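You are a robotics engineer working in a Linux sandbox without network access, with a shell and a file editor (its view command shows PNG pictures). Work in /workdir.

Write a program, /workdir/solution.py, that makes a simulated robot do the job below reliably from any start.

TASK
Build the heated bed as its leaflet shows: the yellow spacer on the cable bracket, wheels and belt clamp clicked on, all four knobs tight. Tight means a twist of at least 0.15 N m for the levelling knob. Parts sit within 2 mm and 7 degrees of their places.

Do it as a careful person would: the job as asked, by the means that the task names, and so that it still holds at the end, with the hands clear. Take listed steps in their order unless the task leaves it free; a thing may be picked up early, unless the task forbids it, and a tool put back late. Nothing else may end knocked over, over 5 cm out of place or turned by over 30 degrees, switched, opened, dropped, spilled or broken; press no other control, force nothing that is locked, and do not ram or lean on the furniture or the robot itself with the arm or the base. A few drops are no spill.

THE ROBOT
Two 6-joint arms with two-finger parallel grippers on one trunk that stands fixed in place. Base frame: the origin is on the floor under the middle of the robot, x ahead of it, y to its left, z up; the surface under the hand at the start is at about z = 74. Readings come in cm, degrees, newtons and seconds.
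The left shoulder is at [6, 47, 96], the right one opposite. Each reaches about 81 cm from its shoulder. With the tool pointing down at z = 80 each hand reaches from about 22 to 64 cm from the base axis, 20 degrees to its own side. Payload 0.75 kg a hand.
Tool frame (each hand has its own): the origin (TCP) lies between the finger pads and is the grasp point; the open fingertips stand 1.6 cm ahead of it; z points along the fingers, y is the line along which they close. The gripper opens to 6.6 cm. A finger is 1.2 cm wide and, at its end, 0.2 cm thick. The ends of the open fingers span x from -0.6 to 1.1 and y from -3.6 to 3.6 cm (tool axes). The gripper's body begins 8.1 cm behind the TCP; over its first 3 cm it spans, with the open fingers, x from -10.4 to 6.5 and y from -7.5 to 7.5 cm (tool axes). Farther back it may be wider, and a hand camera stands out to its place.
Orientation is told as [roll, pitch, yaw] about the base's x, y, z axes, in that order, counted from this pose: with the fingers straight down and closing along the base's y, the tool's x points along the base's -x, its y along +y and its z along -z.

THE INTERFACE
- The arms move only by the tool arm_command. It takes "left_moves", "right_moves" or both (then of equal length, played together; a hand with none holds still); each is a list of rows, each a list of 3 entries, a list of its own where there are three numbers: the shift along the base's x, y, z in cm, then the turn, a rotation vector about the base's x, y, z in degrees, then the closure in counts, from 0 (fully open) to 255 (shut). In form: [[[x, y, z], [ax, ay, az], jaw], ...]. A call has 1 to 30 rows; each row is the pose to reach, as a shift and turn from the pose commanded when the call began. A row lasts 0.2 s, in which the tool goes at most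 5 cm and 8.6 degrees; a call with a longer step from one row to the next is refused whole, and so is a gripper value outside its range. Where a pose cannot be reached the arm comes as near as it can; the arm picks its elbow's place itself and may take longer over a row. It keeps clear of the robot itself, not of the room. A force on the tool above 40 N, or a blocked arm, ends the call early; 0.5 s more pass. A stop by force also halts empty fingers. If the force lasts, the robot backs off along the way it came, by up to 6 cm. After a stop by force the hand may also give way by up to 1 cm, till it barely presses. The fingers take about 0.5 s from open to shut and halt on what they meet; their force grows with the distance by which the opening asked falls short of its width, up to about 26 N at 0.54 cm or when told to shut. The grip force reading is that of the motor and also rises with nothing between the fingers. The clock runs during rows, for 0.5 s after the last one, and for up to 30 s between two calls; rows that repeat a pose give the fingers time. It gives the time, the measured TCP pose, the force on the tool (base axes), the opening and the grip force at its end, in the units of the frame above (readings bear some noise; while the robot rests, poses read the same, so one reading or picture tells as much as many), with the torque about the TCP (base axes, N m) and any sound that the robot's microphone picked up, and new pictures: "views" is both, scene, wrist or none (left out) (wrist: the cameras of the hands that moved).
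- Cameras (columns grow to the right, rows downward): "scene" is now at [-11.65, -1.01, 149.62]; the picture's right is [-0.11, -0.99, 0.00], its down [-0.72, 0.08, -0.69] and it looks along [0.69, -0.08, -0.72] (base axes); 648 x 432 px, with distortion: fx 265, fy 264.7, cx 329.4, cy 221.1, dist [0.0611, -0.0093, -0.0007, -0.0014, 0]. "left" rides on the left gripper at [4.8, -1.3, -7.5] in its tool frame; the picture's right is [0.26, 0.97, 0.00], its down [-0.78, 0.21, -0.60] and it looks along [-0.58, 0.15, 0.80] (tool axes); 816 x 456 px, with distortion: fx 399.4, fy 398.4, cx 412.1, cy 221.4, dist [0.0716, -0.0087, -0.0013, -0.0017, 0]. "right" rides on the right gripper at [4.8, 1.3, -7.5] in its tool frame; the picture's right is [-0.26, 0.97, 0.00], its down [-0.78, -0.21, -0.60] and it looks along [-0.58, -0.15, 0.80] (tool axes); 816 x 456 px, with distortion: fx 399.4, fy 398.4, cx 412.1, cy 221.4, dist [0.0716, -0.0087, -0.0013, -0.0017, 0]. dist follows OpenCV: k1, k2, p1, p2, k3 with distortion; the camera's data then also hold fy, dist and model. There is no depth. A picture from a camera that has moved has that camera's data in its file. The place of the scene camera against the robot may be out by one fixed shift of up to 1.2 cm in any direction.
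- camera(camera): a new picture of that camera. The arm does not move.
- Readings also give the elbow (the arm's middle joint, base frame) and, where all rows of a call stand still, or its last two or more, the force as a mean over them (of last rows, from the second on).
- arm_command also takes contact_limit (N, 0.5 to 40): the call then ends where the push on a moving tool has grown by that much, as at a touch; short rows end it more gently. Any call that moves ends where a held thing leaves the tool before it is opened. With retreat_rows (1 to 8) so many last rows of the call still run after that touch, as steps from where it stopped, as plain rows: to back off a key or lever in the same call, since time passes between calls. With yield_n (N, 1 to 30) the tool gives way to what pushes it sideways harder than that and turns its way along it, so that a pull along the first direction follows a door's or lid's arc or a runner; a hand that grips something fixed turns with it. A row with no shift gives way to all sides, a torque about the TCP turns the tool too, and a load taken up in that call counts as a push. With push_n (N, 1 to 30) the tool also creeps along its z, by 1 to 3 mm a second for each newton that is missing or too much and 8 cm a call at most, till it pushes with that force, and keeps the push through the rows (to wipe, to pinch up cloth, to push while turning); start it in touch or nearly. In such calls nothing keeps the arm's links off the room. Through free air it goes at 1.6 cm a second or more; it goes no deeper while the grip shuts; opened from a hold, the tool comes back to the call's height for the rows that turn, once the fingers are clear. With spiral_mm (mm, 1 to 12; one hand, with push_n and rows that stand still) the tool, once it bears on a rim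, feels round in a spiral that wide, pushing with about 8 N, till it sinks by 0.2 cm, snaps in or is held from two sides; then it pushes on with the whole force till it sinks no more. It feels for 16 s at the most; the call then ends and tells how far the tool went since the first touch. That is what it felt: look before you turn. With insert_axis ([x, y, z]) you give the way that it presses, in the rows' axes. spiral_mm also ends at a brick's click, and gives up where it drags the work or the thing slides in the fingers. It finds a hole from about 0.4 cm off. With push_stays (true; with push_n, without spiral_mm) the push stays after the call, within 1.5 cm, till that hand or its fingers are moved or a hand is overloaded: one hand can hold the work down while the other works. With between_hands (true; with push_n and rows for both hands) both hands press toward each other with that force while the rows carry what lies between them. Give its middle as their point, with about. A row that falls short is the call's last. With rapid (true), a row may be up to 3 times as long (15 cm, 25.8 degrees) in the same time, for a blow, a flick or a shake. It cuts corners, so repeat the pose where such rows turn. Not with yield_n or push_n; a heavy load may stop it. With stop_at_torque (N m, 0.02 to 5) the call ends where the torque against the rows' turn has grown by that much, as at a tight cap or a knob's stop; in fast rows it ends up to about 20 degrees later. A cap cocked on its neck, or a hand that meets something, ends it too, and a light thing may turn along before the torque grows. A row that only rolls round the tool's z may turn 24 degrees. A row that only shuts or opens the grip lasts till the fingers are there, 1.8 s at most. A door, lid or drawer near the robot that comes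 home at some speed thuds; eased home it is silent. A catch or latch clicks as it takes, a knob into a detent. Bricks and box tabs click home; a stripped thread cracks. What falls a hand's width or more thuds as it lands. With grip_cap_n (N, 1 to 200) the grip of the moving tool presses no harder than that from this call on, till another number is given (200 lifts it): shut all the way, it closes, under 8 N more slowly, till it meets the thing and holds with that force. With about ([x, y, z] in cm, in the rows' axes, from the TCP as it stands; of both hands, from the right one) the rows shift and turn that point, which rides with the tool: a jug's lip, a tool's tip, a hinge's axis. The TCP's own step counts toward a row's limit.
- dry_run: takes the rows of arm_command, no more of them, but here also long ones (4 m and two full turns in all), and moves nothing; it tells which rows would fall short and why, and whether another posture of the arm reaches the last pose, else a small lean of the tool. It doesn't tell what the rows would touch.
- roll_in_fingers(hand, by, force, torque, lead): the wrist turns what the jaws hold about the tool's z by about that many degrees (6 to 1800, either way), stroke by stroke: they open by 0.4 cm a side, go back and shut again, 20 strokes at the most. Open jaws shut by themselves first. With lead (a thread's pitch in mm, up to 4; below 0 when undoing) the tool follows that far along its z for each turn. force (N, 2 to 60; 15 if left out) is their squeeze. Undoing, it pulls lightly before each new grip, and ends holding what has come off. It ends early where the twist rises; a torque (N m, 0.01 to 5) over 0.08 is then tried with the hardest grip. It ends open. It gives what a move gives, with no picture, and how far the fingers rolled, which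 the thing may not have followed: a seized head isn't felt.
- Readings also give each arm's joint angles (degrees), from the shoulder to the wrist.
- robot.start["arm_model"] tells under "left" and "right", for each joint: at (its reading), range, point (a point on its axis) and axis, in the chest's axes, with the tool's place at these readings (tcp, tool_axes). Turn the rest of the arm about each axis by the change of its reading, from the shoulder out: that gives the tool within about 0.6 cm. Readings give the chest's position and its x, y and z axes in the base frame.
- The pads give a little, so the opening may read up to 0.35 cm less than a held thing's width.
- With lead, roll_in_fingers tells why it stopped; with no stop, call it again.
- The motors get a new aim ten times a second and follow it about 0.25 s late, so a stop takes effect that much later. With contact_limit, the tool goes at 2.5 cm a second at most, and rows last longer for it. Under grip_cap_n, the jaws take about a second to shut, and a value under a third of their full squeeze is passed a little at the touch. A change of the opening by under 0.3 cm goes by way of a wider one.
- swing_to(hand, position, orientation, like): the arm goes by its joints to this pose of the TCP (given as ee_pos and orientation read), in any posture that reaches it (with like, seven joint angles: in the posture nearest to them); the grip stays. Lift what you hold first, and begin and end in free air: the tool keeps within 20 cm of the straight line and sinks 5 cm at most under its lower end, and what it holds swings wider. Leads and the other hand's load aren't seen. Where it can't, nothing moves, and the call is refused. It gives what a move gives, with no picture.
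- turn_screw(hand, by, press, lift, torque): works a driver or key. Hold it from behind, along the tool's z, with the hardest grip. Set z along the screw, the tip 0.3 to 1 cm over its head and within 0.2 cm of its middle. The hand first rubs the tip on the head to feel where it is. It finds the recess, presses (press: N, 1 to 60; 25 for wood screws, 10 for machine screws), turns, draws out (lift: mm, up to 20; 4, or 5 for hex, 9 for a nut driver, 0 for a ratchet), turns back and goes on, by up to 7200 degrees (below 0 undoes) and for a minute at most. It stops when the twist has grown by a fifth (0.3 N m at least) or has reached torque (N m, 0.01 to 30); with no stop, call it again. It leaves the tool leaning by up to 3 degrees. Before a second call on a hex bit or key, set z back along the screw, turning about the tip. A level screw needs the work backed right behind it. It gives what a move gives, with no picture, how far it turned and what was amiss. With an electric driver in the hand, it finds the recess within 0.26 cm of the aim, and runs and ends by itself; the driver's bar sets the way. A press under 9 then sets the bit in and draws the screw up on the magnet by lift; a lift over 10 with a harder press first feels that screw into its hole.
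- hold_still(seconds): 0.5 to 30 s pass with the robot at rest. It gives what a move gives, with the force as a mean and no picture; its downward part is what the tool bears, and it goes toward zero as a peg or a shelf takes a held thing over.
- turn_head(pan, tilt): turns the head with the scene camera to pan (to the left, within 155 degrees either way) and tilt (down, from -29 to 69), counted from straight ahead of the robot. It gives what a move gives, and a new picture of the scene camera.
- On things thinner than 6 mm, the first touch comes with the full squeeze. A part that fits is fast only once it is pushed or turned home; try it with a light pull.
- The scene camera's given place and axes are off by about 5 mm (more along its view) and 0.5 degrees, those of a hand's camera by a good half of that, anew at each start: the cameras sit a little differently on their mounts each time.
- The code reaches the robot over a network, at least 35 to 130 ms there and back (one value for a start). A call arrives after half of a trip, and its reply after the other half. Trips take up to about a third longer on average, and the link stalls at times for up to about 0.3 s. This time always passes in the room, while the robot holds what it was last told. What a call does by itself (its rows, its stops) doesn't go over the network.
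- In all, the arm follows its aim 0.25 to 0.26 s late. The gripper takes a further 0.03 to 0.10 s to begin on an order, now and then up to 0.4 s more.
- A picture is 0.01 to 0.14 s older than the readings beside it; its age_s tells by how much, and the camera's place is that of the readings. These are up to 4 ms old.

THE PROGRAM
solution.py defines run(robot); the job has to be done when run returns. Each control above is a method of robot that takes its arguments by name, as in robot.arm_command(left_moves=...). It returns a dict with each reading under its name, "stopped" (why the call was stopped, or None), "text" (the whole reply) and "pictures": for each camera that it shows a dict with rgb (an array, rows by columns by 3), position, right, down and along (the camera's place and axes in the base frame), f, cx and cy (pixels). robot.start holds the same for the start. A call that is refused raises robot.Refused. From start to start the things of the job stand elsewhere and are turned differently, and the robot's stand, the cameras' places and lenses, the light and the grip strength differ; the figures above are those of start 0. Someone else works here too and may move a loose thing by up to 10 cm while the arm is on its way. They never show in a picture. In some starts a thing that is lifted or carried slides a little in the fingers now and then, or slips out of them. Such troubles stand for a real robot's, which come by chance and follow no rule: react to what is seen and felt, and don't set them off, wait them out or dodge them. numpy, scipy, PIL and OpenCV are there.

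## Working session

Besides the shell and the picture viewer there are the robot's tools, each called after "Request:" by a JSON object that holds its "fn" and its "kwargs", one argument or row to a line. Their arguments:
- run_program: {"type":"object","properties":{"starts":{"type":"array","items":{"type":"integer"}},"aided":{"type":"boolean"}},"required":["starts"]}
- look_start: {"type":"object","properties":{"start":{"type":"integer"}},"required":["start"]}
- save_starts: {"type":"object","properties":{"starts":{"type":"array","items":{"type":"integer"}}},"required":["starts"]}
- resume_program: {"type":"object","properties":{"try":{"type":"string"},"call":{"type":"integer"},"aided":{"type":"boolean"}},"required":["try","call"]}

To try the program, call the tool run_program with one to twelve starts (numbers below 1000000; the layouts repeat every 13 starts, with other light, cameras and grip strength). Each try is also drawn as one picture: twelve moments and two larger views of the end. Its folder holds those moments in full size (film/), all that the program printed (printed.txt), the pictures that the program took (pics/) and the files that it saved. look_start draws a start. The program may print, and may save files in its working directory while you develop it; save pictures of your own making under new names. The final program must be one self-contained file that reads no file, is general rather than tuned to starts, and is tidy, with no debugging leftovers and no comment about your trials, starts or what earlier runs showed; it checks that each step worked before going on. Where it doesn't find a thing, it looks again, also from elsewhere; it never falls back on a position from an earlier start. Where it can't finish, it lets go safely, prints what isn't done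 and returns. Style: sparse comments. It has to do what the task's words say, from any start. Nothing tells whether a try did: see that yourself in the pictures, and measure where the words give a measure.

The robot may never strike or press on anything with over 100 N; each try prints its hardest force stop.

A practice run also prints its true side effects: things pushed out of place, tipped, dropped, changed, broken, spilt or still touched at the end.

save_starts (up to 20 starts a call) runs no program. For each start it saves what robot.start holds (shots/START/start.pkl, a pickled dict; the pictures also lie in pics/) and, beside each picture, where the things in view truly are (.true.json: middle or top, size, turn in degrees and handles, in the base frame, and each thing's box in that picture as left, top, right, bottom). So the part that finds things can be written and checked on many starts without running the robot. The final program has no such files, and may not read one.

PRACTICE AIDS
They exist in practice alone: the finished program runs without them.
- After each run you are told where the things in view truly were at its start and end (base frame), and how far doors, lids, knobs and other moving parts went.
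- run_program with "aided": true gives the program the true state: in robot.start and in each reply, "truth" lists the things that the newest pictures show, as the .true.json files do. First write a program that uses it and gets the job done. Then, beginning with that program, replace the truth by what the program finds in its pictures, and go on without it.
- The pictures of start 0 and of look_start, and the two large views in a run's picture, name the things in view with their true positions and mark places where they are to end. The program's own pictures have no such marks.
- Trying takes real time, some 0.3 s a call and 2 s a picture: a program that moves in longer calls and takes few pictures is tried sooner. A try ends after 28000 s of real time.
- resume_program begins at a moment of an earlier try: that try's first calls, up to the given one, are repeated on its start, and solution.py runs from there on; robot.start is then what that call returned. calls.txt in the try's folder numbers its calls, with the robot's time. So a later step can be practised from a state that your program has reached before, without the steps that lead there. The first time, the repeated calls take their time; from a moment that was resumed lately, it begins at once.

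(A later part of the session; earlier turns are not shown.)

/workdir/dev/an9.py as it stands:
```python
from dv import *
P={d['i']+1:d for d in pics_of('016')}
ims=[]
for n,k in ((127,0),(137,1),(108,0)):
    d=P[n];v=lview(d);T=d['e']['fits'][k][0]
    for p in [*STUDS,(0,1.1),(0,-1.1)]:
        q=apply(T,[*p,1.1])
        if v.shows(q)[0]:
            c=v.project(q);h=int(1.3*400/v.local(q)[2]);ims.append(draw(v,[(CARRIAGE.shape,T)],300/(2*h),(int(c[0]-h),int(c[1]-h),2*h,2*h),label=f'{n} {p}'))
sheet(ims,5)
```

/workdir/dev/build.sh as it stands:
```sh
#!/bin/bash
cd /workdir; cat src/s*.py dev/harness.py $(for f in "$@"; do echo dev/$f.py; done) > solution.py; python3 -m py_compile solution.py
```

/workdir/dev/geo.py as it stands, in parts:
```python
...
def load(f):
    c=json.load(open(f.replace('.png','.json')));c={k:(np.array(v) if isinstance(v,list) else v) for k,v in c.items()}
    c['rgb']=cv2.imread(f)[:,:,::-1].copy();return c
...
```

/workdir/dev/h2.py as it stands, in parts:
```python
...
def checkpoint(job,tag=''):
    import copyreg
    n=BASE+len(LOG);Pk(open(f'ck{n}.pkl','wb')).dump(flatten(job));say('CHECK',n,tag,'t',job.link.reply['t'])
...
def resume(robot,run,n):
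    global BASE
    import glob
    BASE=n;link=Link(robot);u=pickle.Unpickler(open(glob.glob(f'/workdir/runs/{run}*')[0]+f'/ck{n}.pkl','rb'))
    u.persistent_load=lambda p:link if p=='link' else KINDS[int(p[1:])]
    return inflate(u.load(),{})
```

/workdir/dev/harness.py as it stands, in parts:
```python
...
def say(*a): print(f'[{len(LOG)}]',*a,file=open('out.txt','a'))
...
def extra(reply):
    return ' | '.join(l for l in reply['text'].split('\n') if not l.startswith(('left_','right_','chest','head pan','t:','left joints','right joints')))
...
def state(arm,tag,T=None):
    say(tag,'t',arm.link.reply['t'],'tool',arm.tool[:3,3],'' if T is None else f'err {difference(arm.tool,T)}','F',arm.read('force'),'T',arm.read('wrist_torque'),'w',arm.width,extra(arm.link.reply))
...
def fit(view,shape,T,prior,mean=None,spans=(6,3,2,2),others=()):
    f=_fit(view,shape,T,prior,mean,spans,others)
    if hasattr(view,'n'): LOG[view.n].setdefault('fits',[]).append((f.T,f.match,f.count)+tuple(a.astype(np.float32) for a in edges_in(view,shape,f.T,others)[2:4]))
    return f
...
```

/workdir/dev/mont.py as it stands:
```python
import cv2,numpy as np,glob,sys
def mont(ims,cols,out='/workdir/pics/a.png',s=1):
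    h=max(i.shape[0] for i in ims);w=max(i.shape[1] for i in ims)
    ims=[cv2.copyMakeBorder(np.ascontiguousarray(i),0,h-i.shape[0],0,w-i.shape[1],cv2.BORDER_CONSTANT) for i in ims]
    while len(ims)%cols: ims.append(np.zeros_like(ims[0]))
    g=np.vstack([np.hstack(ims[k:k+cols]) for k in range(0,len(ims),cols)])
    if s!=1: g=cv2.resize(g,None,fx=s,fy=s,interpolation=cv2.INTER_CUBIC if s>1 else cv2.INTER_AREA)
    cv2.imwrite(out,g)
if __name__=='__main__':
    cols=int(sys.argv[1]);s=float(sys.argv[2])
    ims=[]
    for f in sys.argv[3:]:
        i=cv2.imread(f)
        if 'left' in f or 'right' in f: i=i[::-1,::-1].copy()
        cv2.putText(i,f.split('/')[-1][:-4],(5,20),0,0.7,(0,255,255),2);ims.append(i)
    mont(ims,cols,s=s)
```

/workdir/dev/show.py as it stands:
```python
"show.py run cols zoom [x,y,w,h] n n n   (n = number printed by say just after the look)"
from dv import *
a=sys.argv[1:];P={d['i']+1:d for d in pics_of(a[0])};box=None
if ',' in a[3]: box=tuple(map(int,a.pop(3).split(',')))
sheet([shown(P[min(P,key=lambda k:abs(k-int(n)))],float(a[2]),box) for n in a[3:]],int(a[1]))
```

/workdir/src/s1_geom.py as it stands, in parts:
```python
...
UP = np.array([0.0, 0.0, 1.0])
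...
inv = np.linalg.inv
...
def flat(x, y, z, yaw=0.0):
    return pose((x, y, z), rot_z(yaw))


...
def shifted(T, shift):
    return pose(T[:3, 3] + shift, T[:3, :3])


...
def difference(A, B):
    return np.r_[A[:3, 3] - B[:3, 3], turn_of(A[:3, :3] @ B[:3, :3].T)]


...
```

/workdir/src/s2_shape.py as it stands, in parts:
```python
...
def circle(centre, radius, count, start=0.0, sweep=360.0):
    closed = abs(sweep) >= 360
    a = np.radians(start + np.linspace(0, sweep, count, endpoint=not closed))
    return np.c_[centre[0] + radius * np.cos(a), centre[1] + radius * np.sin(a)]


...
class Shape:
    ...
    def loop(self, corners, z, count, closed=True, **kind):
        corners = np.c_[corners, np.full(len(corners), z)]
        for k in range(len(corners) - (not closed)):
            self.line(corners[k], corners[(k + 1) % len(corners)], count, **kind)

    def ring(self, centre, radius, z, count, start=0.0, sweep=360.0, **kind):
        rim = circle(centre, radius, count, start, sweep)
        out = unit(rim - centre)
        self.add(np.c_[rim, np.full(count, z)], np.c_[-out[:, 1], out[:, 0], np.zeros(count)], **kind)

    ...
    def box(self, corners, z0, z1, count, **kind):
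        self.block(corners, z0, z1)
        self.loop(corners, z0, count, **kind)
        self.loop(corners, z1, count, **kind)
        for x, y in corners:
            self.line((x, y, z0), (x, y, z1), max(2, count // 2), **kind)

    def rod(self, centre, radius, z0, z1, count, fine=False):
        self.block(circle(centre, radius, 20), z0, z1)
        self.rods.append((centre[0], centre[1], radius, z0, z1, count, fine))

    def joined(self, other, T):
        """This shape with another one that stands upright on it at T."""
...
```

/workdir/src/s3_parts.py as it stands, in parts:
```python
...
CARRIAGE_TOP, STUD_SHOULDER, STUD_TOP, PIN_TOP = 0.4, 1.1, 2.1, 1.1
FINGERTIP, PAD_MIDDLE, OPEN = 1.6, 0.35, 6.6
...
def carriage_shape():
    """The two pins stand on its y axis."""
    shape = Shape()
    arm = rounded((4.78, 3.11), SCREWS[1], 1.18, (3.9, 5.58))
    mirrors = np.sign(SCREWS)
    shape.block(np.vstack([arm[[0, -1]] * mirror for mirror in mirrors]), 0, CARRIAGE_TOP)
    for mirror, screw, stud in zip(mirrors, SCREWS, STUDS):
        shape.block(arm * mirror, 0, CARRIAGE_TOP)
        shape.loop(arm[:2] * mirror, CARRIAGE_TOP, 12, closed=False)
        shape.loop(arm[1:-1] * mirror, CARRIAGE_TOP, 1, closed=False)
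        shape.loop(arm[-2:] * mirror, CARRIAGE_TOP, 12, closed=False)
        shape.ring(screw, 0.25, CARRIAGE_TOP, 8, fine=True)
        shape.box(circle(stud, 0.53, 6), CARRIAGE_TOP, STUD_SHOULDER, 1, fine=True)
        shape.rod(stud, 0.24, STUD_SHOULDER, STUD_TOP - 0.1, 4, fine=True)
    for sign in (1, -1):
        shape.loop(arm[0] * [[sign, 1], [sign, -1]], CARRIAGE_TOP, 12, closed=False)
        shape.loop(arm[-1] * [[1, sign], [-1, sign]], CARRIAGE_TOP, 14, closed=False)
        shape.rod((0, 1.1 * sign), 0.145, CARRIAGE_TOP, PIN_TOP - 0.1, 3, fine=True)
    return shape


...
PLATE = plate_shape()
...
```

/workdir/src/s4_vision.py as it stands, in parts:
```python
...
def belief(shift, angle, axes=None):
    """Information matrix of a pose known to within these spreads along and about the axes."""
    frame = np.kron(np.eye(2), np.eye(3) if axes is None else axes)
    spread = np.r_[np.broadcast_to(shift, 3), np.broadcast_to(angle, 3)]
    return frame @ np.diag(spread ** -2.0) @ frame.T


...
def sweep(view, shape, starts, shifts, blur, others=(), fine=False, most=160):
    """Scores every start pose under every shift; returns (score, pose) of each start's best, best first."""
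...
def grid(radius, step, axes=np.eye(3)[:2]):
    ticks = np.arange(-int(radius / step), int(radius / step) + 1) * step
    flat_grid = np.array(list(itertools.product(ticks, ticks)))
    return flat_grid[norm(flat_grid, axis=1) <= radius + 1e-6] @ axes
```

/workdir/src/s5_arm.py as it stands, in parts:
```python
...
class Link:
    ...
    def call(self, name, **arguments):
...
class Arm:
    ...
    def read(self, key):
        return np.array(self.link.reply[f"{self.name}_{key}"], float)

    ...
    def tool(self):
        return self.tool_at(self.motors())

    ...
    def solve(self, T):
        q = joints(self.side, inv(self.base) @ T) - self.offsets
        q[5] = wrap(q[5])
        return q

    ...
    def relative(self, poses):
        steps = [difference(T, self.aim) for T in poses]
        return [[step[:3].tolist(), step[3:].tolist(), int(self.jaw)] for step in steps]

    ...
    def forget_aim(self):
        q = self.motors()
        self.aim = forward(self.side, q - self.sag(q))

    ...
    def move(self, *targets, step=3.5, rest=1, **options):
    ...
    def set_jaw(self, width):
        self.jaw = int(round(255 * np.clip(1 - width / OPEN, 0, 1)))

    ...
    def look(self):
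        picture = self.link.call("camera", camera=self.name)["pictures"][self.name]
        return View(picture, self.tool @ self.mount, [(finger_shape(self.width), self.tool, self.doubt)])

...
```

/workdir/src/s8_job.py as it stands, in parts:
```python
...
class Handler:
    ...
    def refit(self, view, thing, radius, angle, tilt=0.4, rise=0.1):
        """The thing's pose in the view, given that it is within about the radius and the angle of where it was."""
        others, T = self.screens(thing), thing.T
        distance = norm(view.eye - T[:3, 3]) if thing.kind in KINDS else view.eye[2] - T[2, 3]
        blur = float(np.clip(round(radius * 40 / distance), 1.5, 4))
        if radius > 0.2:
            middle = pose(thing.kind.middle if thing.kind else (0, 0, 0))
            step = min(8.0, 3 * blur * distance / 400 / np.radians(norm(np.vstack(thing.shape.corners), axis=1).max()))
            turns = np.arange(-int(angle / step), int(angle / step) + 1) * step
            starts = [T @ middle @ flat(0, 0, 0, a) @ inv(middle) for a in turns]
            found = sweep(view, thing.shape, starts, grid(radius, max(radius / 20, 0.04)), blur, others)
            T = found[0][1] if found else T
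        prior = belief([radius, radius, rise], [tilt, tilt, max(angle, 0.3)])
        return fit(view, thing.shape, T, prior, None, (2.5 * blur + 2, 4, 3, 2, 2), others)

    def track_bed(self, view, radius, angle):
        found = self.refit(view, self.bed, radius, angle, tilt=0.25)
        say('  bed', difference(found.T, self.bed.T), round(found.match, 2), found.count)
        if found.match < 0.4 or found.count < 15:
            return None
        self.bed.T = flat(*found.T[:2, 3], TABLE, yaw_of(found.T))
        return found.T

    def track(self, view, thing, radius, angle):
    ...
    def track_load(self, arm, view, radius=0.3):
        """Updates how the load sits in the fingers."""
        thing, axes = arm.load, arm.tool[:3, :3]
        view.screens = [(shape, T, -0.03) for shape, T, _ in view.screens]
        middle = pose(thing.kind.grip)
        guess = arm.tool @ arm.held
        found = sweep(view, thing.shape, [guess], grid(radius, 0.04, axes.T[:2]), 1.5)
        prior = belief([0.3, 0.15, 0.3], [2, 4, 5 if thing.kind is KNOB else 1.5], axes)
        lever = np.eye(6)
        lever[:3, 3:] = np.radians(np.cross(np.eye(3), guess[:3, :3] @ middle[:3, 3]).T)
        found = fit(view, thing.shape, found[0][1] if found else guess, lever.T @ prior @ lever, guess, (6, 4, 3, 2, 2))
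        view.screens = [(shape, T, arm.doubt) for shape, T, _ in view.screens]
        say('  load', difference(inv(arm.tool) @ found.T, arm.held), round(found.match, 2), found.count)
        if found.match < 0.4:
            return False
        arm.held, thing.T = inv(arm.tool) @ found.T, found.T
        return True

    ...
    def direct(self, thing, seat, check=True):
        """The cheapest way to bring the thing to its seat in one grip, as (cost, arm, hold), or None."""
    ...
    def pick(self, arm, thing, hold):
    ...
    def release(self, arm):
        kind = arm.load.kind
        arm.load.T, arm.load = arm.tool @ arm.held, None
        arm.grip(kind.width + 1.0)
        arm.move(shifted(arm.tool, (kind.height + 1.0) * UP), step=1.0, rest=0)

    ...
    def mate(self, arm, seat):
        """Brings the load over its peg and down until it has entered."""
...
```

View /workdir/pics/a.png

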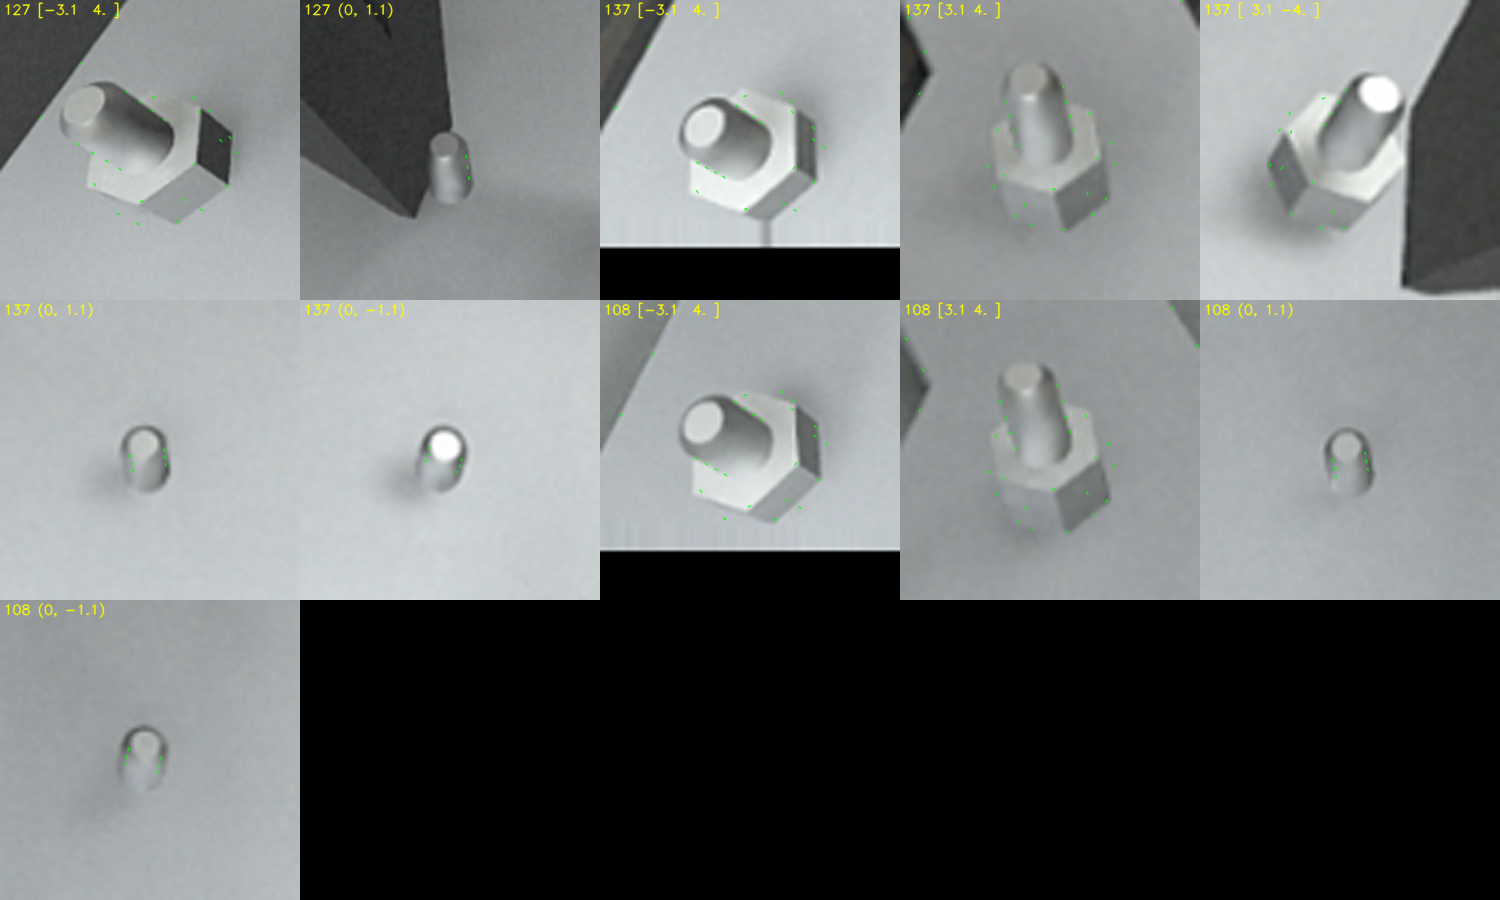

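```bash
cd /workdir && python3 - <<'EOF'
p='src/s3_parts.py';s=open(p).read()
s=s.replace("""        shape.box(circle(stud, 0.53, 6), CARRIAGE_TOP, STUD_SHOULDER, 1, fine=True)
        shape.rod(stud, 0.24, STUD_SHOULDER, STUD_TOP - 0.1, 4, fine=True)
""","""        shape.box(circle(stud, 0.52, 6, 30), CARRIAGE_TOP, STUD_SHOULDER, 2, fine=True)
        shape.rod(stud, 0.25, STUD_SHOULDER, STUD_TOP - 0.2, 4, fine=True)
        shape.ring(stud, 0.15, STUD_TOP, 6, fine=True)
""")
s=s.replace("""        shape.loop(arm[0] * [[sign, 1], [sign, -1]], CARRIAGE_TOP, 12, closed=False)
        shape.loop(arm[-1] * [[1, sign], [-1, sign]], CARRIAGE_TOP, 14, closed=False)
        shape.rod((0, 1.1 * sign), 0.145, CARRIAGE_TOP, PIN_TOP - 0.1, 3, fine=True)
""","""        shape.loop(arm[0] * [[sign, 1], [sign, -1]], CARRIAGE_TOP, 20, closed=False)
        shape.loop(arm[-1] * [[1, sign], [-1, sign]], CARRIAGE_TOP, 24, closed=False)
        shape.rod((0, 1.1 * sign), 0.15, CARRIAGE_TOP, PIN_TOP - 0.1, 3, fine=True)
        shape.ring((0, 1.1 * sign), 0.1, PIN_TOP, 5, fine=True)
""")
open(p,'w').write(s)
p='src/s8_job.py';s=open(p).read()
s=s.replace("""        if radius > 0.2:
            middle""","""        starts = [T]
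        if radius > 0.2:
            middle""")
s=s.replace("""            starts = [T @ middle @ flat(0, 0, 0, a) @ inv(middle) for a in turns]
            found = sweep(view, thing.shape, starts, grid(radius, max(radius / 20, 0.04)), blur, others)
            T = found[0][1] if found else T
        prior = belief([radius, radius, rise], [tilt, tilt, max(angle, 0.3)])
        return fit(view, thing.shape, T, prior, None, (2.5 * blur + 2, 4, 3, 2, 2), others)
""","""            turned = [T @ middle @ flat(0, 0, 0, a) @ inv(middle) for a in turns]
            found = sweep(view, thing.shape, turned, grid(radius, max(radius / 20, 0.04)), blur, others)
            starts += [start for _, start in found[:1]]
        prior = belief([radius, radius, rise], [tilt, tilt, max(angle, 0.3)])
        fits = [fit(view, thing.shape, start, prior, None, (2.5 * blur + 2, 4, 3, 2, 2), others) for start in starts]
        return max(fits, key=lambda found: found.match + 0.05 * (found is fits[0]))
""")
s=s.replace("""        found = fit(view, thing.shape, found[0][1] if found else guess, lever.T @ prior @ lever, guess, (6, 4, 3, 2, 2))
""","""        tries = [(guess, (3, 2, 2)), (guess, (8, 5, 3, 2, 2))] + [(T, (6, 4, 3, 2, 2)) for _, T in found]
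        fits = [fit(view, thing.shape, T, lever.T @ prior @ lever, guess, spans) for T, spans in tries]
        found = max(fits, key=lambda found: found.match)
""")
open(p,'w').write(s)
EOF
cd dev && python3 an9.py && cat > e10.py <<'EOF'
def reshape(job):
    job.bed.shape=PLATE
    for seat in sum(job.steps,[]):
        if seat.filled: job.bed.shape=job.bed.shape.joined(seat.kind.shape,seat.T)
def click(job,arm,seat,place):
    thing=arm.load;tool=place@inv(arm.held)
    arm.move(shifted(tool,-.2*UP),step=.5);say('  slid',difference(arm.tool@arm.held,place),arm.read('force'),extra(job.link.reply))
    for f in (6,12,20):
        r=job.link.call('arm_command',**{f'{arm.name}_moves':arm.relative([arm.aim]*8)},push_n=f,insert_axis=[0,0,-1]) if 0 else job.link.call('arm_command',**{f'{arm.name}_moves':[[[0,0,0],[0,0,0],255]]*8},push_n=f)
        say('  push',f,difference(arm.tool@arm.held,place),arm.read('force'),extra(r),[k for k in r if not k.startswith(('left','right'))])
        if 'click' in r['text']: break
    arm.forget_aim()
    job.release(arm);arm.set_jaw(OPEN);arm.move(shifted(tool,4*UP));v=arm.look()
    thing.T=place;job.track_bed(v,.5,2);thing.T=job.bed.T@inv(job.bed.T)@place;job.track(v,thing,.3,3)
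    say(' seat',seat.name,difference(inv(job.bed.T)@thing.T,seat.T))
    job.loose.remove(thing);seat.filled=True;reshape(job)
def main(robot):
    job=resume(robot,'016',173);reshape(job)
    for seats in job.steps[3:5]:
      while any(not s.filled for s in seats):
        plans=[(job.direct(t,seat),t,seat) for seat in seats if not seat.filled for t in job.loose if t.kind is seat.kind];plans=[p for p in plans if p[0]]
        if not plans: say('no plan',[s.name for s in seats if not s.filled]);break
        (cost,arm,hold),thing,seat=min(plans,key=lambda p:p[0][0]);say(seat.name,arm.name,cost,thing.T[:3,3],arm.solve(thing.T@hold))
        job.pick(arm,thing,hold);place=job.mate(arm,seat);click(job,arm,seat,place);checkpoint(job,seat.name)
EOF
./build.sh e4 h2 e10
```

```text
wrote /workdir/pics/a.png (900, 1500, 3)
```

Request:
{"fn": "resume_program", "kwargs": {
  "try": "016_start0",
  "call": 173
}}

```text
start 0: the program ran to its end; ended at 627 s after 155 calls; force stops 4, the hardest at 45 N; side effects: none; picture: runs/017_start0/film.png
truly, at the start (base frame, cm): heated bed plate middle [36.0, 4.5, 75.8], turned -91.0 degrees; cable bracket middle [53.1, 14.9, 74.7], turned -87.0 degrees; short bed spacer middle [57.4, 9.3, 74.7], turned -109.0 degrees; tall bed spacer middle [60.5, -21.3, 74.9], turned -31.0 degrees; tall bed spacer middle [52.4, 4.3, 74.9], turned 23.0 degrees; tall bed spacer middle [47.5, -18.6, 74.9], turned -135.0 degrees; bed carriage middle [44.9, 32.7, 76.2], turned -95.0 degrees; rail wheel middle [43.4, -12.3, 74.5], turned -124.0 degrees; rail wheel middle [34.3, -12.8, 74.5], turned 86.0 degrees; rail wheel middle [49.9, -24.7, 74.5], turned -108.0 degrees; rail wheel middle [43.2, -26.3, 74.5],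 turned -156.0 degrees; belt clamp middle [54.5, -28.5, 74.7], turned -38.0 degrees; levelling knob middle [26.0, -23.7, 74.7], turned -173.0 degrees; levelling knob middle [24.5, -33.2, 74.7], turned 155.0 degrees; levelling knob middle [60.3, -7.2, 74.7], turned 77.0 degrees; levelling knob middle [37.8, -37.1, 74.7], turned -100.0 degrees
truly, at the end (base frame, cm): heated bed plate middle [35.9, 5.4, 75.8], turned -90.0 degrees; cable bracket middle [46.4, 12.3, 75.0], turned -90.0 degrees; tall bed spacer middle [27.3, -3.0, 75.2], turned 20.0 degrees; tall bed spacer middle [27.4, 14.0, 75.2], turned -20.0 degrees; tall bed spacer middle [44.4, -3.1, 75.2], turned -116.0 degrees; bed carriage middle [36.6, 1.9, 75.7], turned -92.0 degrees; rail wheel middle [39.2, 1.9, 75.6], turned -100.0 degrees; rail wheel middle [40.3, 9.4, 74.8], turned -57.0 degrees; rail wheel middle [32.2, 7.7, 75.9], turned -80.0 degrees; rail wheel middle [31.7, 1.9, 75.6], turned -122.0 degrees; belt clamp middle [35.8, 5.5, 76.0], turned -90.0 degrees; levelling knob middle [26.0, -23.7, 74.7], turned -173.0 degrees; levelling knob middle [24.5, -33.2, 74.7], turned 155.0 degrees; levelling knob middle [60.3, -7.2, 74.7], turned 77.0 degrees; carriage rest middle [39.2, 24.1, 74.9], turned -102.0 degrees; green lead middle [32.4, 49.0, 74.3]
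```

```bash
cd /workdir && grep -v " land " runs/017_start0/out.txt | cut -c1-330
```

```text
[7] wheel 3 right 5.593082509741905 [ 43.65 -26.35  74.  ] [30.   35.42 99.64 -2.37 45.65  1.29]
[10]   track wheel [-0.07 -0.14 -0.13 -0.17  0.1   0.  ] 0.68 110
[12]   gripped 2.17 tips [ 0.13 -0.03 -0.12]
[16]   load [-0.03 -0.08  0.04  0.61  0.48 -0.  ] 0.68 106
[16]   bed [-0.42  0.57 -0.01  0.19  0.18  0.14] 0.35 528
[21]   load [-0.   -0.    0.    0.09 -0.01 -0.  ] 0.66 106
[21]   bed [ 0.13  0.38  0.04  0.43 -0.07  0.4 ] 0.26 456
[22]   peck [ 0.1   0.15  1.38  0.01 -0.82  0.2 ] [-1.3 -0.7 12.5] BLOCKED
[24]   load [ 0.    0.   -0.   -0.05  0.05  0.  ] 0.66 106
[24]   bed [ 0.09  0.13  0.09  0.87 -0.14  0.69] 0.24 442
[25]   peck [ 0.08  0.14  1.36 -0.1  -0.71  0.2 ] [-2.2 -0.9 15.4] BLOCKED
[27]   load [-0.   -0.    0.    0.09 -0.05 -0.  ] 0.65 106
[27]   bed [-0.11  0.02  0.2   0.82  0.49  1.5 ] 0.19 456
[29]   peck [ 0.21  0.18  1.34  0.04 -1.    0.29] [ 0.3  1.5 15. ] BLOCKED
[31]   load [ 0.01 -0.   -0.01  0.14  0.46 -0.  ] 0.66 106
[31]   bed [-0.18 -0.38  0.06  0.29 -0.03  2.31] 0.17 456
[34]   peck [ 0.14  0.24  1.31 -0.31 -0.62  0.09] [-0.2 -0.3 12.3] BLOCKED
[36]   load [-0.   -0.    0.    0.12  0.49 -0.  ] 0.66 106
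[36]   bed [0.11 0.42 0.04 0.33 0.02 0.33] 0.23 453
[39]   peck [-0.12  0.13  0.43 -0.89 -0.    0.06] [0.2 0.4 1.3] IN
[40]   slid [-0.08  0.13 -0.33 -0.28 -0.34 -0.03] [ 3.4  7.8 -3.4] 
[41]   push 6 [ 0.22  0.56 -1.28  1.02 -0.9  -0.02] [-0.8 -1.6  1.8]  ['stopped', 'text', 't', 'chest position', 'chest axes', 'head pan, tilt', 'pictures']
[42]   push 12 [ 0.36  0.81 -1.34  1.55 -1.17 -0.05] [-6.4 -9.6 12.9]  ['stopped', 'text', 't', 'chest position', 'chest axes', 'head pan, tilt', 'pictures']
[43]   push 20 [ 0.55  1.08 -1.34  2.09 -1.43 -0.06] [-4.7 -8.2 19.9]  ['stopped', 'text', 't', 'chest position', 'chest axes', 'head pan, tilt', 'pictures']
[47]   bed [-0.41  0.63 -0.01  0.22  0.13  0.07] 0.33 690
[47]   track wheel [ 0.57 -0.01 -0.19 -0.75  0.09  0.  ] 0.39 104
[47]  seat wheel 3 [  0.   0.   0.   0.   0. -30.]
[47] CHECK 220 wheel 3 t 425.8
[52] wheel 2 right 11.616881202145482 [ 43.85 -12.35  74.  ] [43.81 44.95 80.22 -2.55 50.55 -1.79]
[54]   track wheel [-0.06 -0.05 -0.13 -0.06  0.26  0.  ] 0.69 110
[59]   gripped 2.25 tips [0.05 0.17 0.04]
[62]   load [-0.14 -0.07  0.01 -0.17  0.65  0.01] 0.66 106
[62]   bed [-0.46  0.39  0.1  -0.46  0.05 -0.45] 0.21 352
[65]   load [ 0.   -0.   -0.01  0.11 -0.   -0.01] 0.68 106
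[65]   bed [ 0.1   0.08 -0.42  0.28  0.92  0.36] 0.16 318
[66]   peck [-0.09  0.05  0.41  0.35  0.2  -0.07] [1.5 0.2 1.9] IN
[67]   slid [ 0.14  0.24  0.15  0.75 -0.34 -0.03] [-1.3 -2.7  0.8] stops so far: 1, the hardest at 44 N
[68]   push 6 [ 0.4   0.51 -0.11  1.15 -0.88  0.02] [-6.2 -8.8  8. ] stops so far: 1, the hardest at 44 N ['stopped', 'text', 't', 'chest position', 'chest axes', 'head pan, tilt', 'stops so far', 'pictures']
[69]   push 12 [ 0.63  0.84 -0.16  1.74 -1.27 -0.01] [-5.7 -8.4 12. ] stops so far: 1, the hardest at 44 N ['stopped', 'text', 't', 'chest position', 'chest axes', 'head pan, tilt', 'stops so far', 'pictures']
[70]   push 20 [ 0.93  1.4  -0.22  2.73 -1.98  0.13] [-6.6 -8.9 19.7] stops so far: 1, the hardest at 44 N ['stopped', 'text', 't', 'chest position', 'chest axes', 'head pan, tilt', 'stops so far', 'pictures']
[74]   bed [-0.45  0.52 -0.05  0.22  0.02  0.22] 0.33 410
[74]   track wheel [-0.   -0.14 -0.25  0.3  -0.32  0.  ] 0.15 101
[74]  seat wheel 2 [  0.   0.   0.   0.   0. -15.]
[74] CHECK 247 wheel 2 t 472.4
[77] wheel 4 right 14.10813501307777 [ 50.35 -24.75  74.  ] [27.92 42.26 85.69 -2.33 47.75 -3.81]
[79]   track wheel [-0.17 -0.15 -0.15 -0.2  -0.16 -0.  ] 0.63 110
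[84]   gripped 2.22 tips [ 0.08  0.29 -0.02]
[88]   load [-0.08 -0.07  0.02 -0.4   0.37  0.02] 0.68 106
[88]   bed [-0.37  0.65  0.01 -0.07  0.13  0.08] 0.28 421
[91]   load [ 0.   -0.    0.    0.15  0.09 -0.01] 0.69 106
[91]   bed [-0.07  0.15 -0.08 -0.04  0.39 -0.66] 0.11 354
[92]   peck [-0.06  0.07  0.44  0.07 -0.22  0.09] [1.  0.6 2.4] IN
[93]   slid [-0.03  0.12 -0.12  0.42 -0.41  0.04] [-2.6 -6.3  1.4] stops so far: 2, the hardest at 45 N
[94]   push 6 [-0.01  0.32 -0.98  0.6  -0.5   0.11] [ -5.8 -11.5   8.7] stops so far: 2, the hardest at 45 N ['stopped', 'text', 't', 'chest position', 'chest axes', 'head pan, tilt', 'stops so far', 'pictures']
[95]   push 12 [ 0.21  0.72 -1.75  1.05 -0.73  0.1 ] [ -5.2 -10.5  13.1] stops so far: 2, the hardest at 45 N ['stopped', 'text', 't', 'chest position', 'chest axes', 'head pan, tilt', 'stops so far', 'pictures']
[96]   push 20 [ 0.41  1.15 -1.8   1.68 -1.04  0.1 ] [ -5.1 -12.7  20.8] stops so far: 2, the hardest at 45 N ['stopped', 'text', 't', 'chest position', 'chest axes', 'head pan, tilt', 'stops so far', 'pictures']
[100]   bed [-0.19  0.69 -0.    0.25  0.02  0.05] 0.27 558
[100]   track wheel [-0.1   0.02 -0.68 -0.43  0.29 -0.  ] 0.39 96
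[100]  seat wheel 4 [ 0.  0.  0.  0.  0. 15.]
[100] CHECK 273 wheel 4 t 515.9
[101] wheel 1 right 29.62233191235002 [ 34.75 -12.85  74.  ] [50.18 46.74 78.23 -0.19 70.62  3.45]
[103]   track wheel [-0.04 -0.02 -0.12 -0.04  0.2   0.  ] 0.78 107
[108]   gripped 2.23 tips [-0.08  0.11  0.05]
[112]   load [-0.1  -0.08 -0.01  0.9   1.13  0.13] 0.65 105
[112]   bed [-0.29  0.71  0.01 -0.15 -0.01  0.28] 0.38 584
[118]   load [-0.   -0.    0.   -0.01 -0.2  -0.  ] 0.66 105
[118]   bed [-0.14  0.19  0.1   0.51  0.5  -1.1 ] 0.09 407
[122]   peck [ 0.03  0.05  0.63 -0.71 -1.5   0.32] [ 0.5 -1.1  2. ] IN
[123]   slid [-0.47  0.41  0.01  0.34 -0.32  0.55] [-3.7 -6.5  2. ] stops so far: 3, the hardest at 45 N
[124]   push 6 [-0.13  0.98 -1.69  0.54 -0.35  0.59] [ -7.6 -11.7   6.1] stops so far: 3, the hardest at 45 N ['stopped', 'text', 't', 'chest position', 'chest axes', 'head pan, tilt', 'stops so far', 'pictures']
[125]   push 12 [ 0.19  1.57 -1.72  1.63 -1.05  0.56] [ 2.4  3.8 12.6] right hand out of reach, approached as far as the arm can: row 7 (row 7: joint 2 at its end (1 is at the shoulder); short by 0.0 cm and 0.0 degrees) | stops so far: 3, the hardest at 45 N ['stopped', 'text', 't', 'chest position', 'chest axes', 'head pan, til
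[126]   push 20 [ 0.23  1.62 -1.74  2.1  -1.24  0.48] [ 2.5  4.9 12.6] right hand out of reach, approached as far as the arm can: row 1 (row 1: joint 2 at its end (1 is at the shoulder); short by 0.0 cm and 0.0 degrees) | stops so far: 3, the hardest at 45 N ['stopped', 'text', 't', 'chest position', 'chest axes', 'head pan, til
[130]   bed [-0.11  0.17 -0.01  0.03 -0.06  0.29] 0.18 765
[130]   track wheel [ 0.19  0.    0.19  0.15  0.08 -0.  ] 0.07 109
[130]  seat wheel 1 [ 0.  0.  0.  0.  0. 30.]
[130] CHECK 303 wheel 1 t 576.2
[130] the belt clamp right 17.725650059926622 [ 54.95 -28.55  74.  ] [ 21.06  46.92  76.09   0.98  53.51 -37.59]
[133]   track belt clamp [-0.06 -0.23 -0.24 -0.2  -0.24  0.06] 0.65 100
[138]   gripped 1.32 tips [ 0.16  0.28 -0.01]
[142]   load [-0.23 -0.07 -0.01  0.17 -1.56  0.27] 0.57 100
[142]   bed [-0.15  0.7  -0.02  0.05  0.14  0.27] 0.37 350
[146]   load [-0.   -0.01  0.03  0.27  0.36 -0.04] 0.58 100
[146]   bed [-0.15  0.11  0.04  0.04  0.27  0.22] 0.2 304
[147]   peck [-0.16 -0.17 -0.32 -1.44 -0.81 -0.06] [-4.5 -9.2  1.1] IN
[148]   slid [-0.28  0.5   0.32  0.64 -0.58 -0.03] [ 6.1 11.8 -3.8] stops so far: 4, the hardest at 45 N
[149]   push 6 [-0.1   1.14 -0.39  2.18 -0.99  0.33] [-2.8 -5.4  2.3] stops so far: 4, the hardest at 45 N ['stopped', 'text', 't', 'chest position', 'chest axes', 'head pan, tilt', 'stops so far', 'pictures']
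[150]   push 12 [ 0.13  1.56 -1.05  2.9  -1.35  0.39] [ -7.8 -10.8  12.1] stops so far: 4, the hardest at 45 N ['stopped', 'text', 't', 'chest position', 'chest axes', 'head pan, tilt', 'stops so far', 'pictures']
[151]   push 20 [ 0.37  2.05 -1.1   3.84 -1.88  0.48] [-6.6 -9.4 19.9] stops so far: 4, the hardest at 45 N ['stopped', 'text', 't', 'chest position', 'chest axes', 'head pan, tilt', 'stops so far', 'pictures']
[155]   bed [ 0.05 -0.2  -0.11 -0.08 -0.13  0.1 ] 0.13 633
[155]   track belt clamp [ 0.14  0.15 -0.27 -0.42 -0.04  0.58] 0.22 87
[155]  seat the belt clamp [ 0.  0.  0.  0.  0. -0.]
[155] CHECK 328 the belt clamp t 627.2
```

```bash
cd /workdir/dev && python3 - <<'EOF'
from dv import *
L=pickle.load(open('/workdir/runs/017_start0/log.pkl','rb'))
for i,e in enumerate(L):
    r=e['r']
    if i<17 or r.get('stopped') or 47<=i<=53:
        side='left' if 'left_moves' in e['kw'] else 'right'
        m=e['kw'].get(side+'_moves')
        print(i+1,e['name'],side if m else '',len(m) if m else '',r.get(side+'_ee_pos'),r.get(side+'_force'),r.get('stopped'), r['text'][:150] if e['name']=='dry_run' else '')
EOF
python3 show.py 017 2 1 16 21 47 62
```

```text
1 dry_run right 3 None None None right hand would fall short: row 2, 3 (row 2: the arm would meet the other arm; short by 2.8 cm and 2.0 degrees; no clear posture reaches the last pos
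2 dry_run right 3 None None None right hand would fall short: row 2, 3 (row 2: the arm would meet the other arm; short by 3.1 cm and 3.0 degrees; no clear posture reaches the last pos
3 dry_run right 3 None None None every row is in reach
4 dry_run right 3 None None None every row is in reach
5 dry_run right 3 None None None every row is in reach
6 dry_run right 3 None None None right hand would fall short: row 2, 3 (row 2: the arm would meet the other arm; short by 0.6 cm and 0.0 degrees; another posture of the arm reaches th
7 dry_run right 3 None None None every row is in reach
8 arm_command left 15 [31.44, 40.12, 96.18] [5.6, -2.3, 1.4] None 
9 arm_command right 9 [43.57, -26.2, 79.98] [-3.3, -1.4, 2.2] None 
10 camera   None None None 
11 arm_command right 12 [43.65, -26.07, 75.57] [-4.6, -2.6, 2.8] None 
12 arm_command right 3 [43.76, -26.07, 75.55] [-5.2, -3.2, 3.4] None 
13 arm_command right 3 [43.86, -26.15, 78.43] [0.4, -0.7, -4.7] None 
14 dry_run right 3 None None None every row is in reach
15 arm_command right 12 [31.98, 1.86, 83.37] [-4.7, -10.0, 1.0] None 
16 camera   None None None 
17 arm_command right 12 [31.92, 2.03, 80.45] [0.0, -1.0, 3.2] None 
48 dry_run right 3 None None None every row is in reach
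49 dry_run right 3 None None None every row is in reach
50 dry_run right 3 None None None every row is in reach
51 dry_run right 3 None None None every row is in reach
52 dry_run right 3 None None None every row is in reach
53 arm_command right 9 [43.54, -13.05, 77.77] [-0.3, 0.3, 2.0] None 
54 camera   None None None 
55 arm_command right 12 [43.64, -12.84, 75.61] [0.0, -1.2, 3.3] stopped in row 12 (right hand): the force on the tool passed its limit at 44 N (the readings are from after the stop); the commanded pose is now the measured one 
80 arm_command right 12 [49.62, -25.3, 75.55] [-2.6, -1.0, 5.1] stopped in row 11 (right hand): the force on the tool passed its limit at 45 N (the readings are from after the stop); the commanded pose is now the measured one 
104 arm_command right 12 [35.29, -13.06, 75.69] [1.4, 1.7, 3.1] stopped in row 12 (right hand): the force on the tool passed its limit at 41 N (the readings are from after the stop); the commanded pose is now the measured one 
134 arm_command right 12 [54.67, -28.84, 75.62] [2.2, 0.4, 3.3] stopped in row 12 (right hand): the force on the tool passed its limit at 43 N (the readings are from after the stop); the commanded pose is now the measured one 
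wrote /workdir/pics/a.png (912, 1632, 3)
```

View /workdir/pics/a.png

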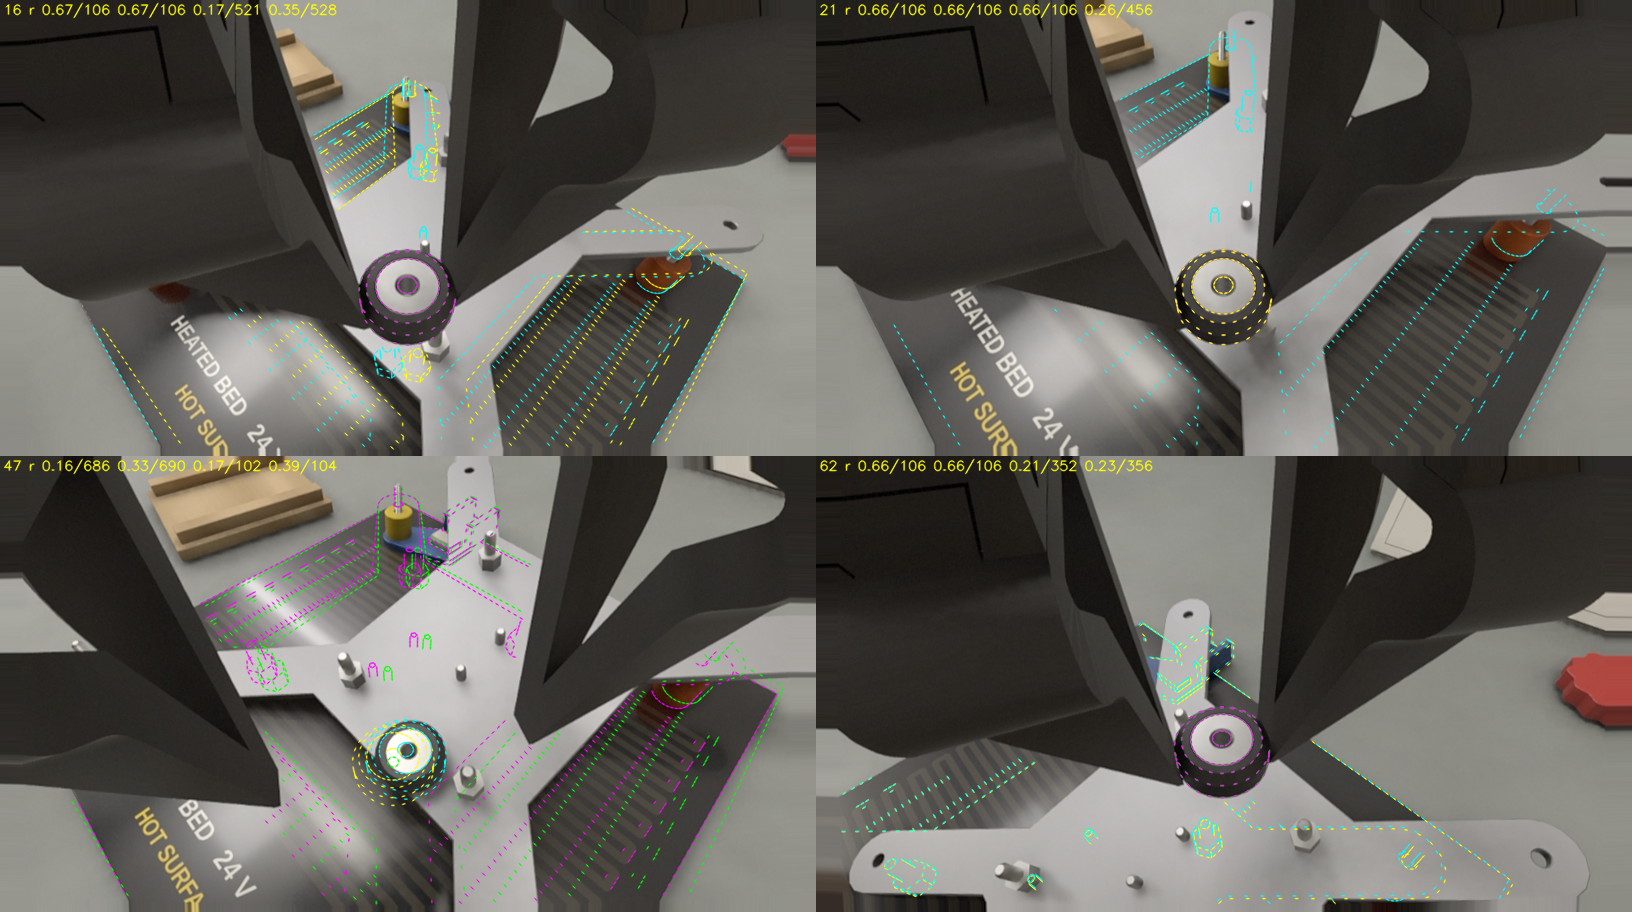

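```bash
cd /workdir/runs && ls 017_start0/film; sed -n '160,176p' 016_start0/calls.txt | cut -c1-150; sed -n '160,182p' 017_start0/calls.txt | cut -c1-150; cat 017_start0/printed.txt | head
```

```text
00_74s.png
01_95s.png
02_126s.png
03_149s.png
04_179s.png
05_215s.png
06_268s.png
07_318s.png
08_374s.png
09_444s.png
10_552s.png
11_627s.png
160 312.5 s arm_command
161 315.3 s arm_command
162 317.6 s arm_command
163 317.7 s camera
164 320.9 s arm_command
165 323.8 s arm_command
166 326.8 s arm_command
167 329.8 s arm_command
168 332.5 s arm_command
169 333.9 s arm_command
170 335.2 s arm_command
171 336.6 s arm_command
172 337.6 s arm_command
173 337.6 s camera
160 312.5 s arm_command
161 315.3 s arm_command
162 317.6 s arm_command
163 317.7 s camera
164 320.9 s arm_command
165 323.8 s arm_command
166 326.8 s arm_command
167 329.8 s arm_command
168 332.5 s arm_command
169 333.9 s arm_command
170 335.2 s arm_command
171 336.6 s arm_command
172 337.6 s arm_command
173 337.6 s camera
174 338.1 s dry_run
175 338.2 s dry_run
176 339.7 s dry_run
177 340.0 s dry_run
178 343.6 s dry_run
179 346.0 s dry_run
180 346.1 s dry_run
181 351.1 s arm_command
182 353.5 s arm_command
```

View /workdir/runs/017_start0/film.png

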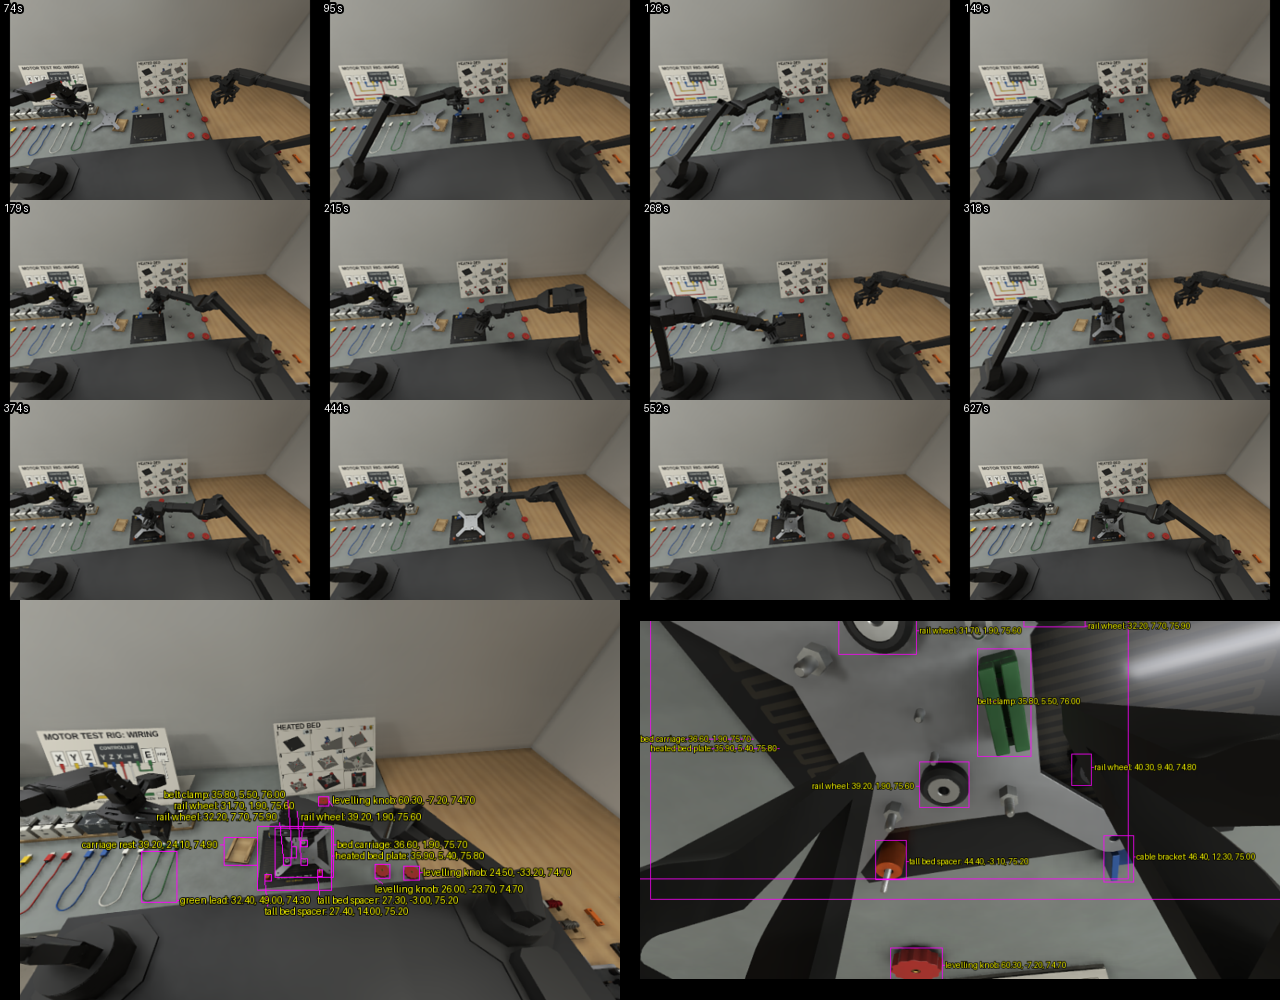

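```bash
cd /workdir && cat > dev/e11.py <<'EOF'
def main(robot):
    job=resume(robot,'016',173);L=job.arms[0];state(L,'start');v=L.look();job.track_bed(v,1,3)
EOF
dev/build.sh e4 h2 e11; python3 - <<'EOF'
import pickle
L=pickle.load(open('/workdir/runs/016_start0/log.pkl','rb'));print(L[-2]['r']['left_ee_pos'],L[-2]['r']['left_orientation'])
EOF
```

```text
[36.3, 4.5, 83.62] [-3.4, 1.7, -84.6]
```

Request:
{"fn": "resume_program", "kwargs": {
  "try": "016_start0",
  "call": 173
}}

```text
start 0: the program ran to its end; ended at 338 s after 1 calls; force stops 0; side effects: none; picture: runs/018_start0/film.png
truly, at the start (base frame, cm): heated bed plate middle [36.0, 4.5, 75.8], turned -91.0 degrees; cable bracket middle [53.1, 14.9, 74.7], turned -87.0 degrees; short bed spacer middle [57.4, 9.3, 74.7], turned -109.0 degrees; tall bed spacer middle [60.5, -21.3, 74.9], turned -31.0 degrees; tall bed spacer middle [52.4, 4.3, 74.9], turned 23.0 degrees; tall bed spacer middle [47.5, -18.6, 74.9], turned -135.0 degrees; bed carriage middle [44.9, 32.7, 76.2], turned -95.0 degrees; rail wheel middle [43.4, -12.3, 74.5], turned -124.0 degrees; rail wheel middle [34.3, -12.8, 74.5], turned 86.0 degrees; rail wheel middle [49.9, -24.7, 74.5], turned -108.0 degrees; rail wheel middle [43.2, -26.3, 74.5], turned -156.0 degrees; belt clamp middle [54.5, -28.5, 74.7], turned -38.0 degrees; levelling knob middle [26.0, -23.7, 74.7], turned -173.0 degrees; levelling knob middle [24.5, -33.2, 74.7], turned 155.0 degrees; levelling knob middle [60.3, -7.2, 74.7], turned 77.0 degrees; levelling knob middle [37.8, -37.1, 74.7], turned -100.0 degrees
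truly, at the end (base frame, cm): heated bed plate middle [35.4, 5.1, 75.8], turned -90.0 degrees; cable bracket middle [45.9, 11.9, 75.0], turned -90.0 degrees; short bed spacer middle [44.0, 13.5, 75.3], turned 45.0 degrees; tall bed spacer middle [26.9, -3.4, 75.2], turned -4.0 degrees; tall bed spacer middle [27.0, 13.7, 75.2], turned 7.0 degrees; tall bed spacer middle [43.9, -3.5, 75.2], turned -116.0 degrees; bed carriage middle [36.6, 4.1, 78.0], turned -89.0 degrees; rail wheel middle [43.4, -12.3, 74.5], turned -124.0 degrees; rail wheel middle [34.3, -12.8, 74.5], turned 86.0 degrees; rail wheel middle [49.9, -24.7, 74.5], turned -108.0 degrees; rail wheel middle [43.2, -26.3, 74.5], turned -156.0 degrees; belt clamp middle [54.5, -28.5, 74.7], turned -38.0 degrees; levelling knob middle [26.0, -23.7, 74.7], turned -173.0 degrees; levelling knob middle [24.5, -33.2, 74.7], turned 155.0 degrees; levelling knob middle [60.3, -7.2, 74.7], turned 77.0 degrees; levelling knob middle [37.8, -37.1, 74.7], turned -100.0 degrees
```

```bash
cd /workdir && cat runs/018_start0/out.txt; python3 - <<'EOF'
import pickle
L=pickle.load(open('/workdir/runs/018_start0/log.pkl','rb'));print(L[-1]['r'].get('left_ee_pos'),L[-1]['r'].get('left_orientation'))
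EOF
```

```text
[0] start t 337.6 tool [36.38  3.89 83.56]  F [-1.1  0.5 -3.5] T [-0.04 -0.08  0.05] w 6.6 taken
[1]   bed [-0.5   0.56 -0.02  0.15 -0.08  0.09] 0.39 353
None None
```

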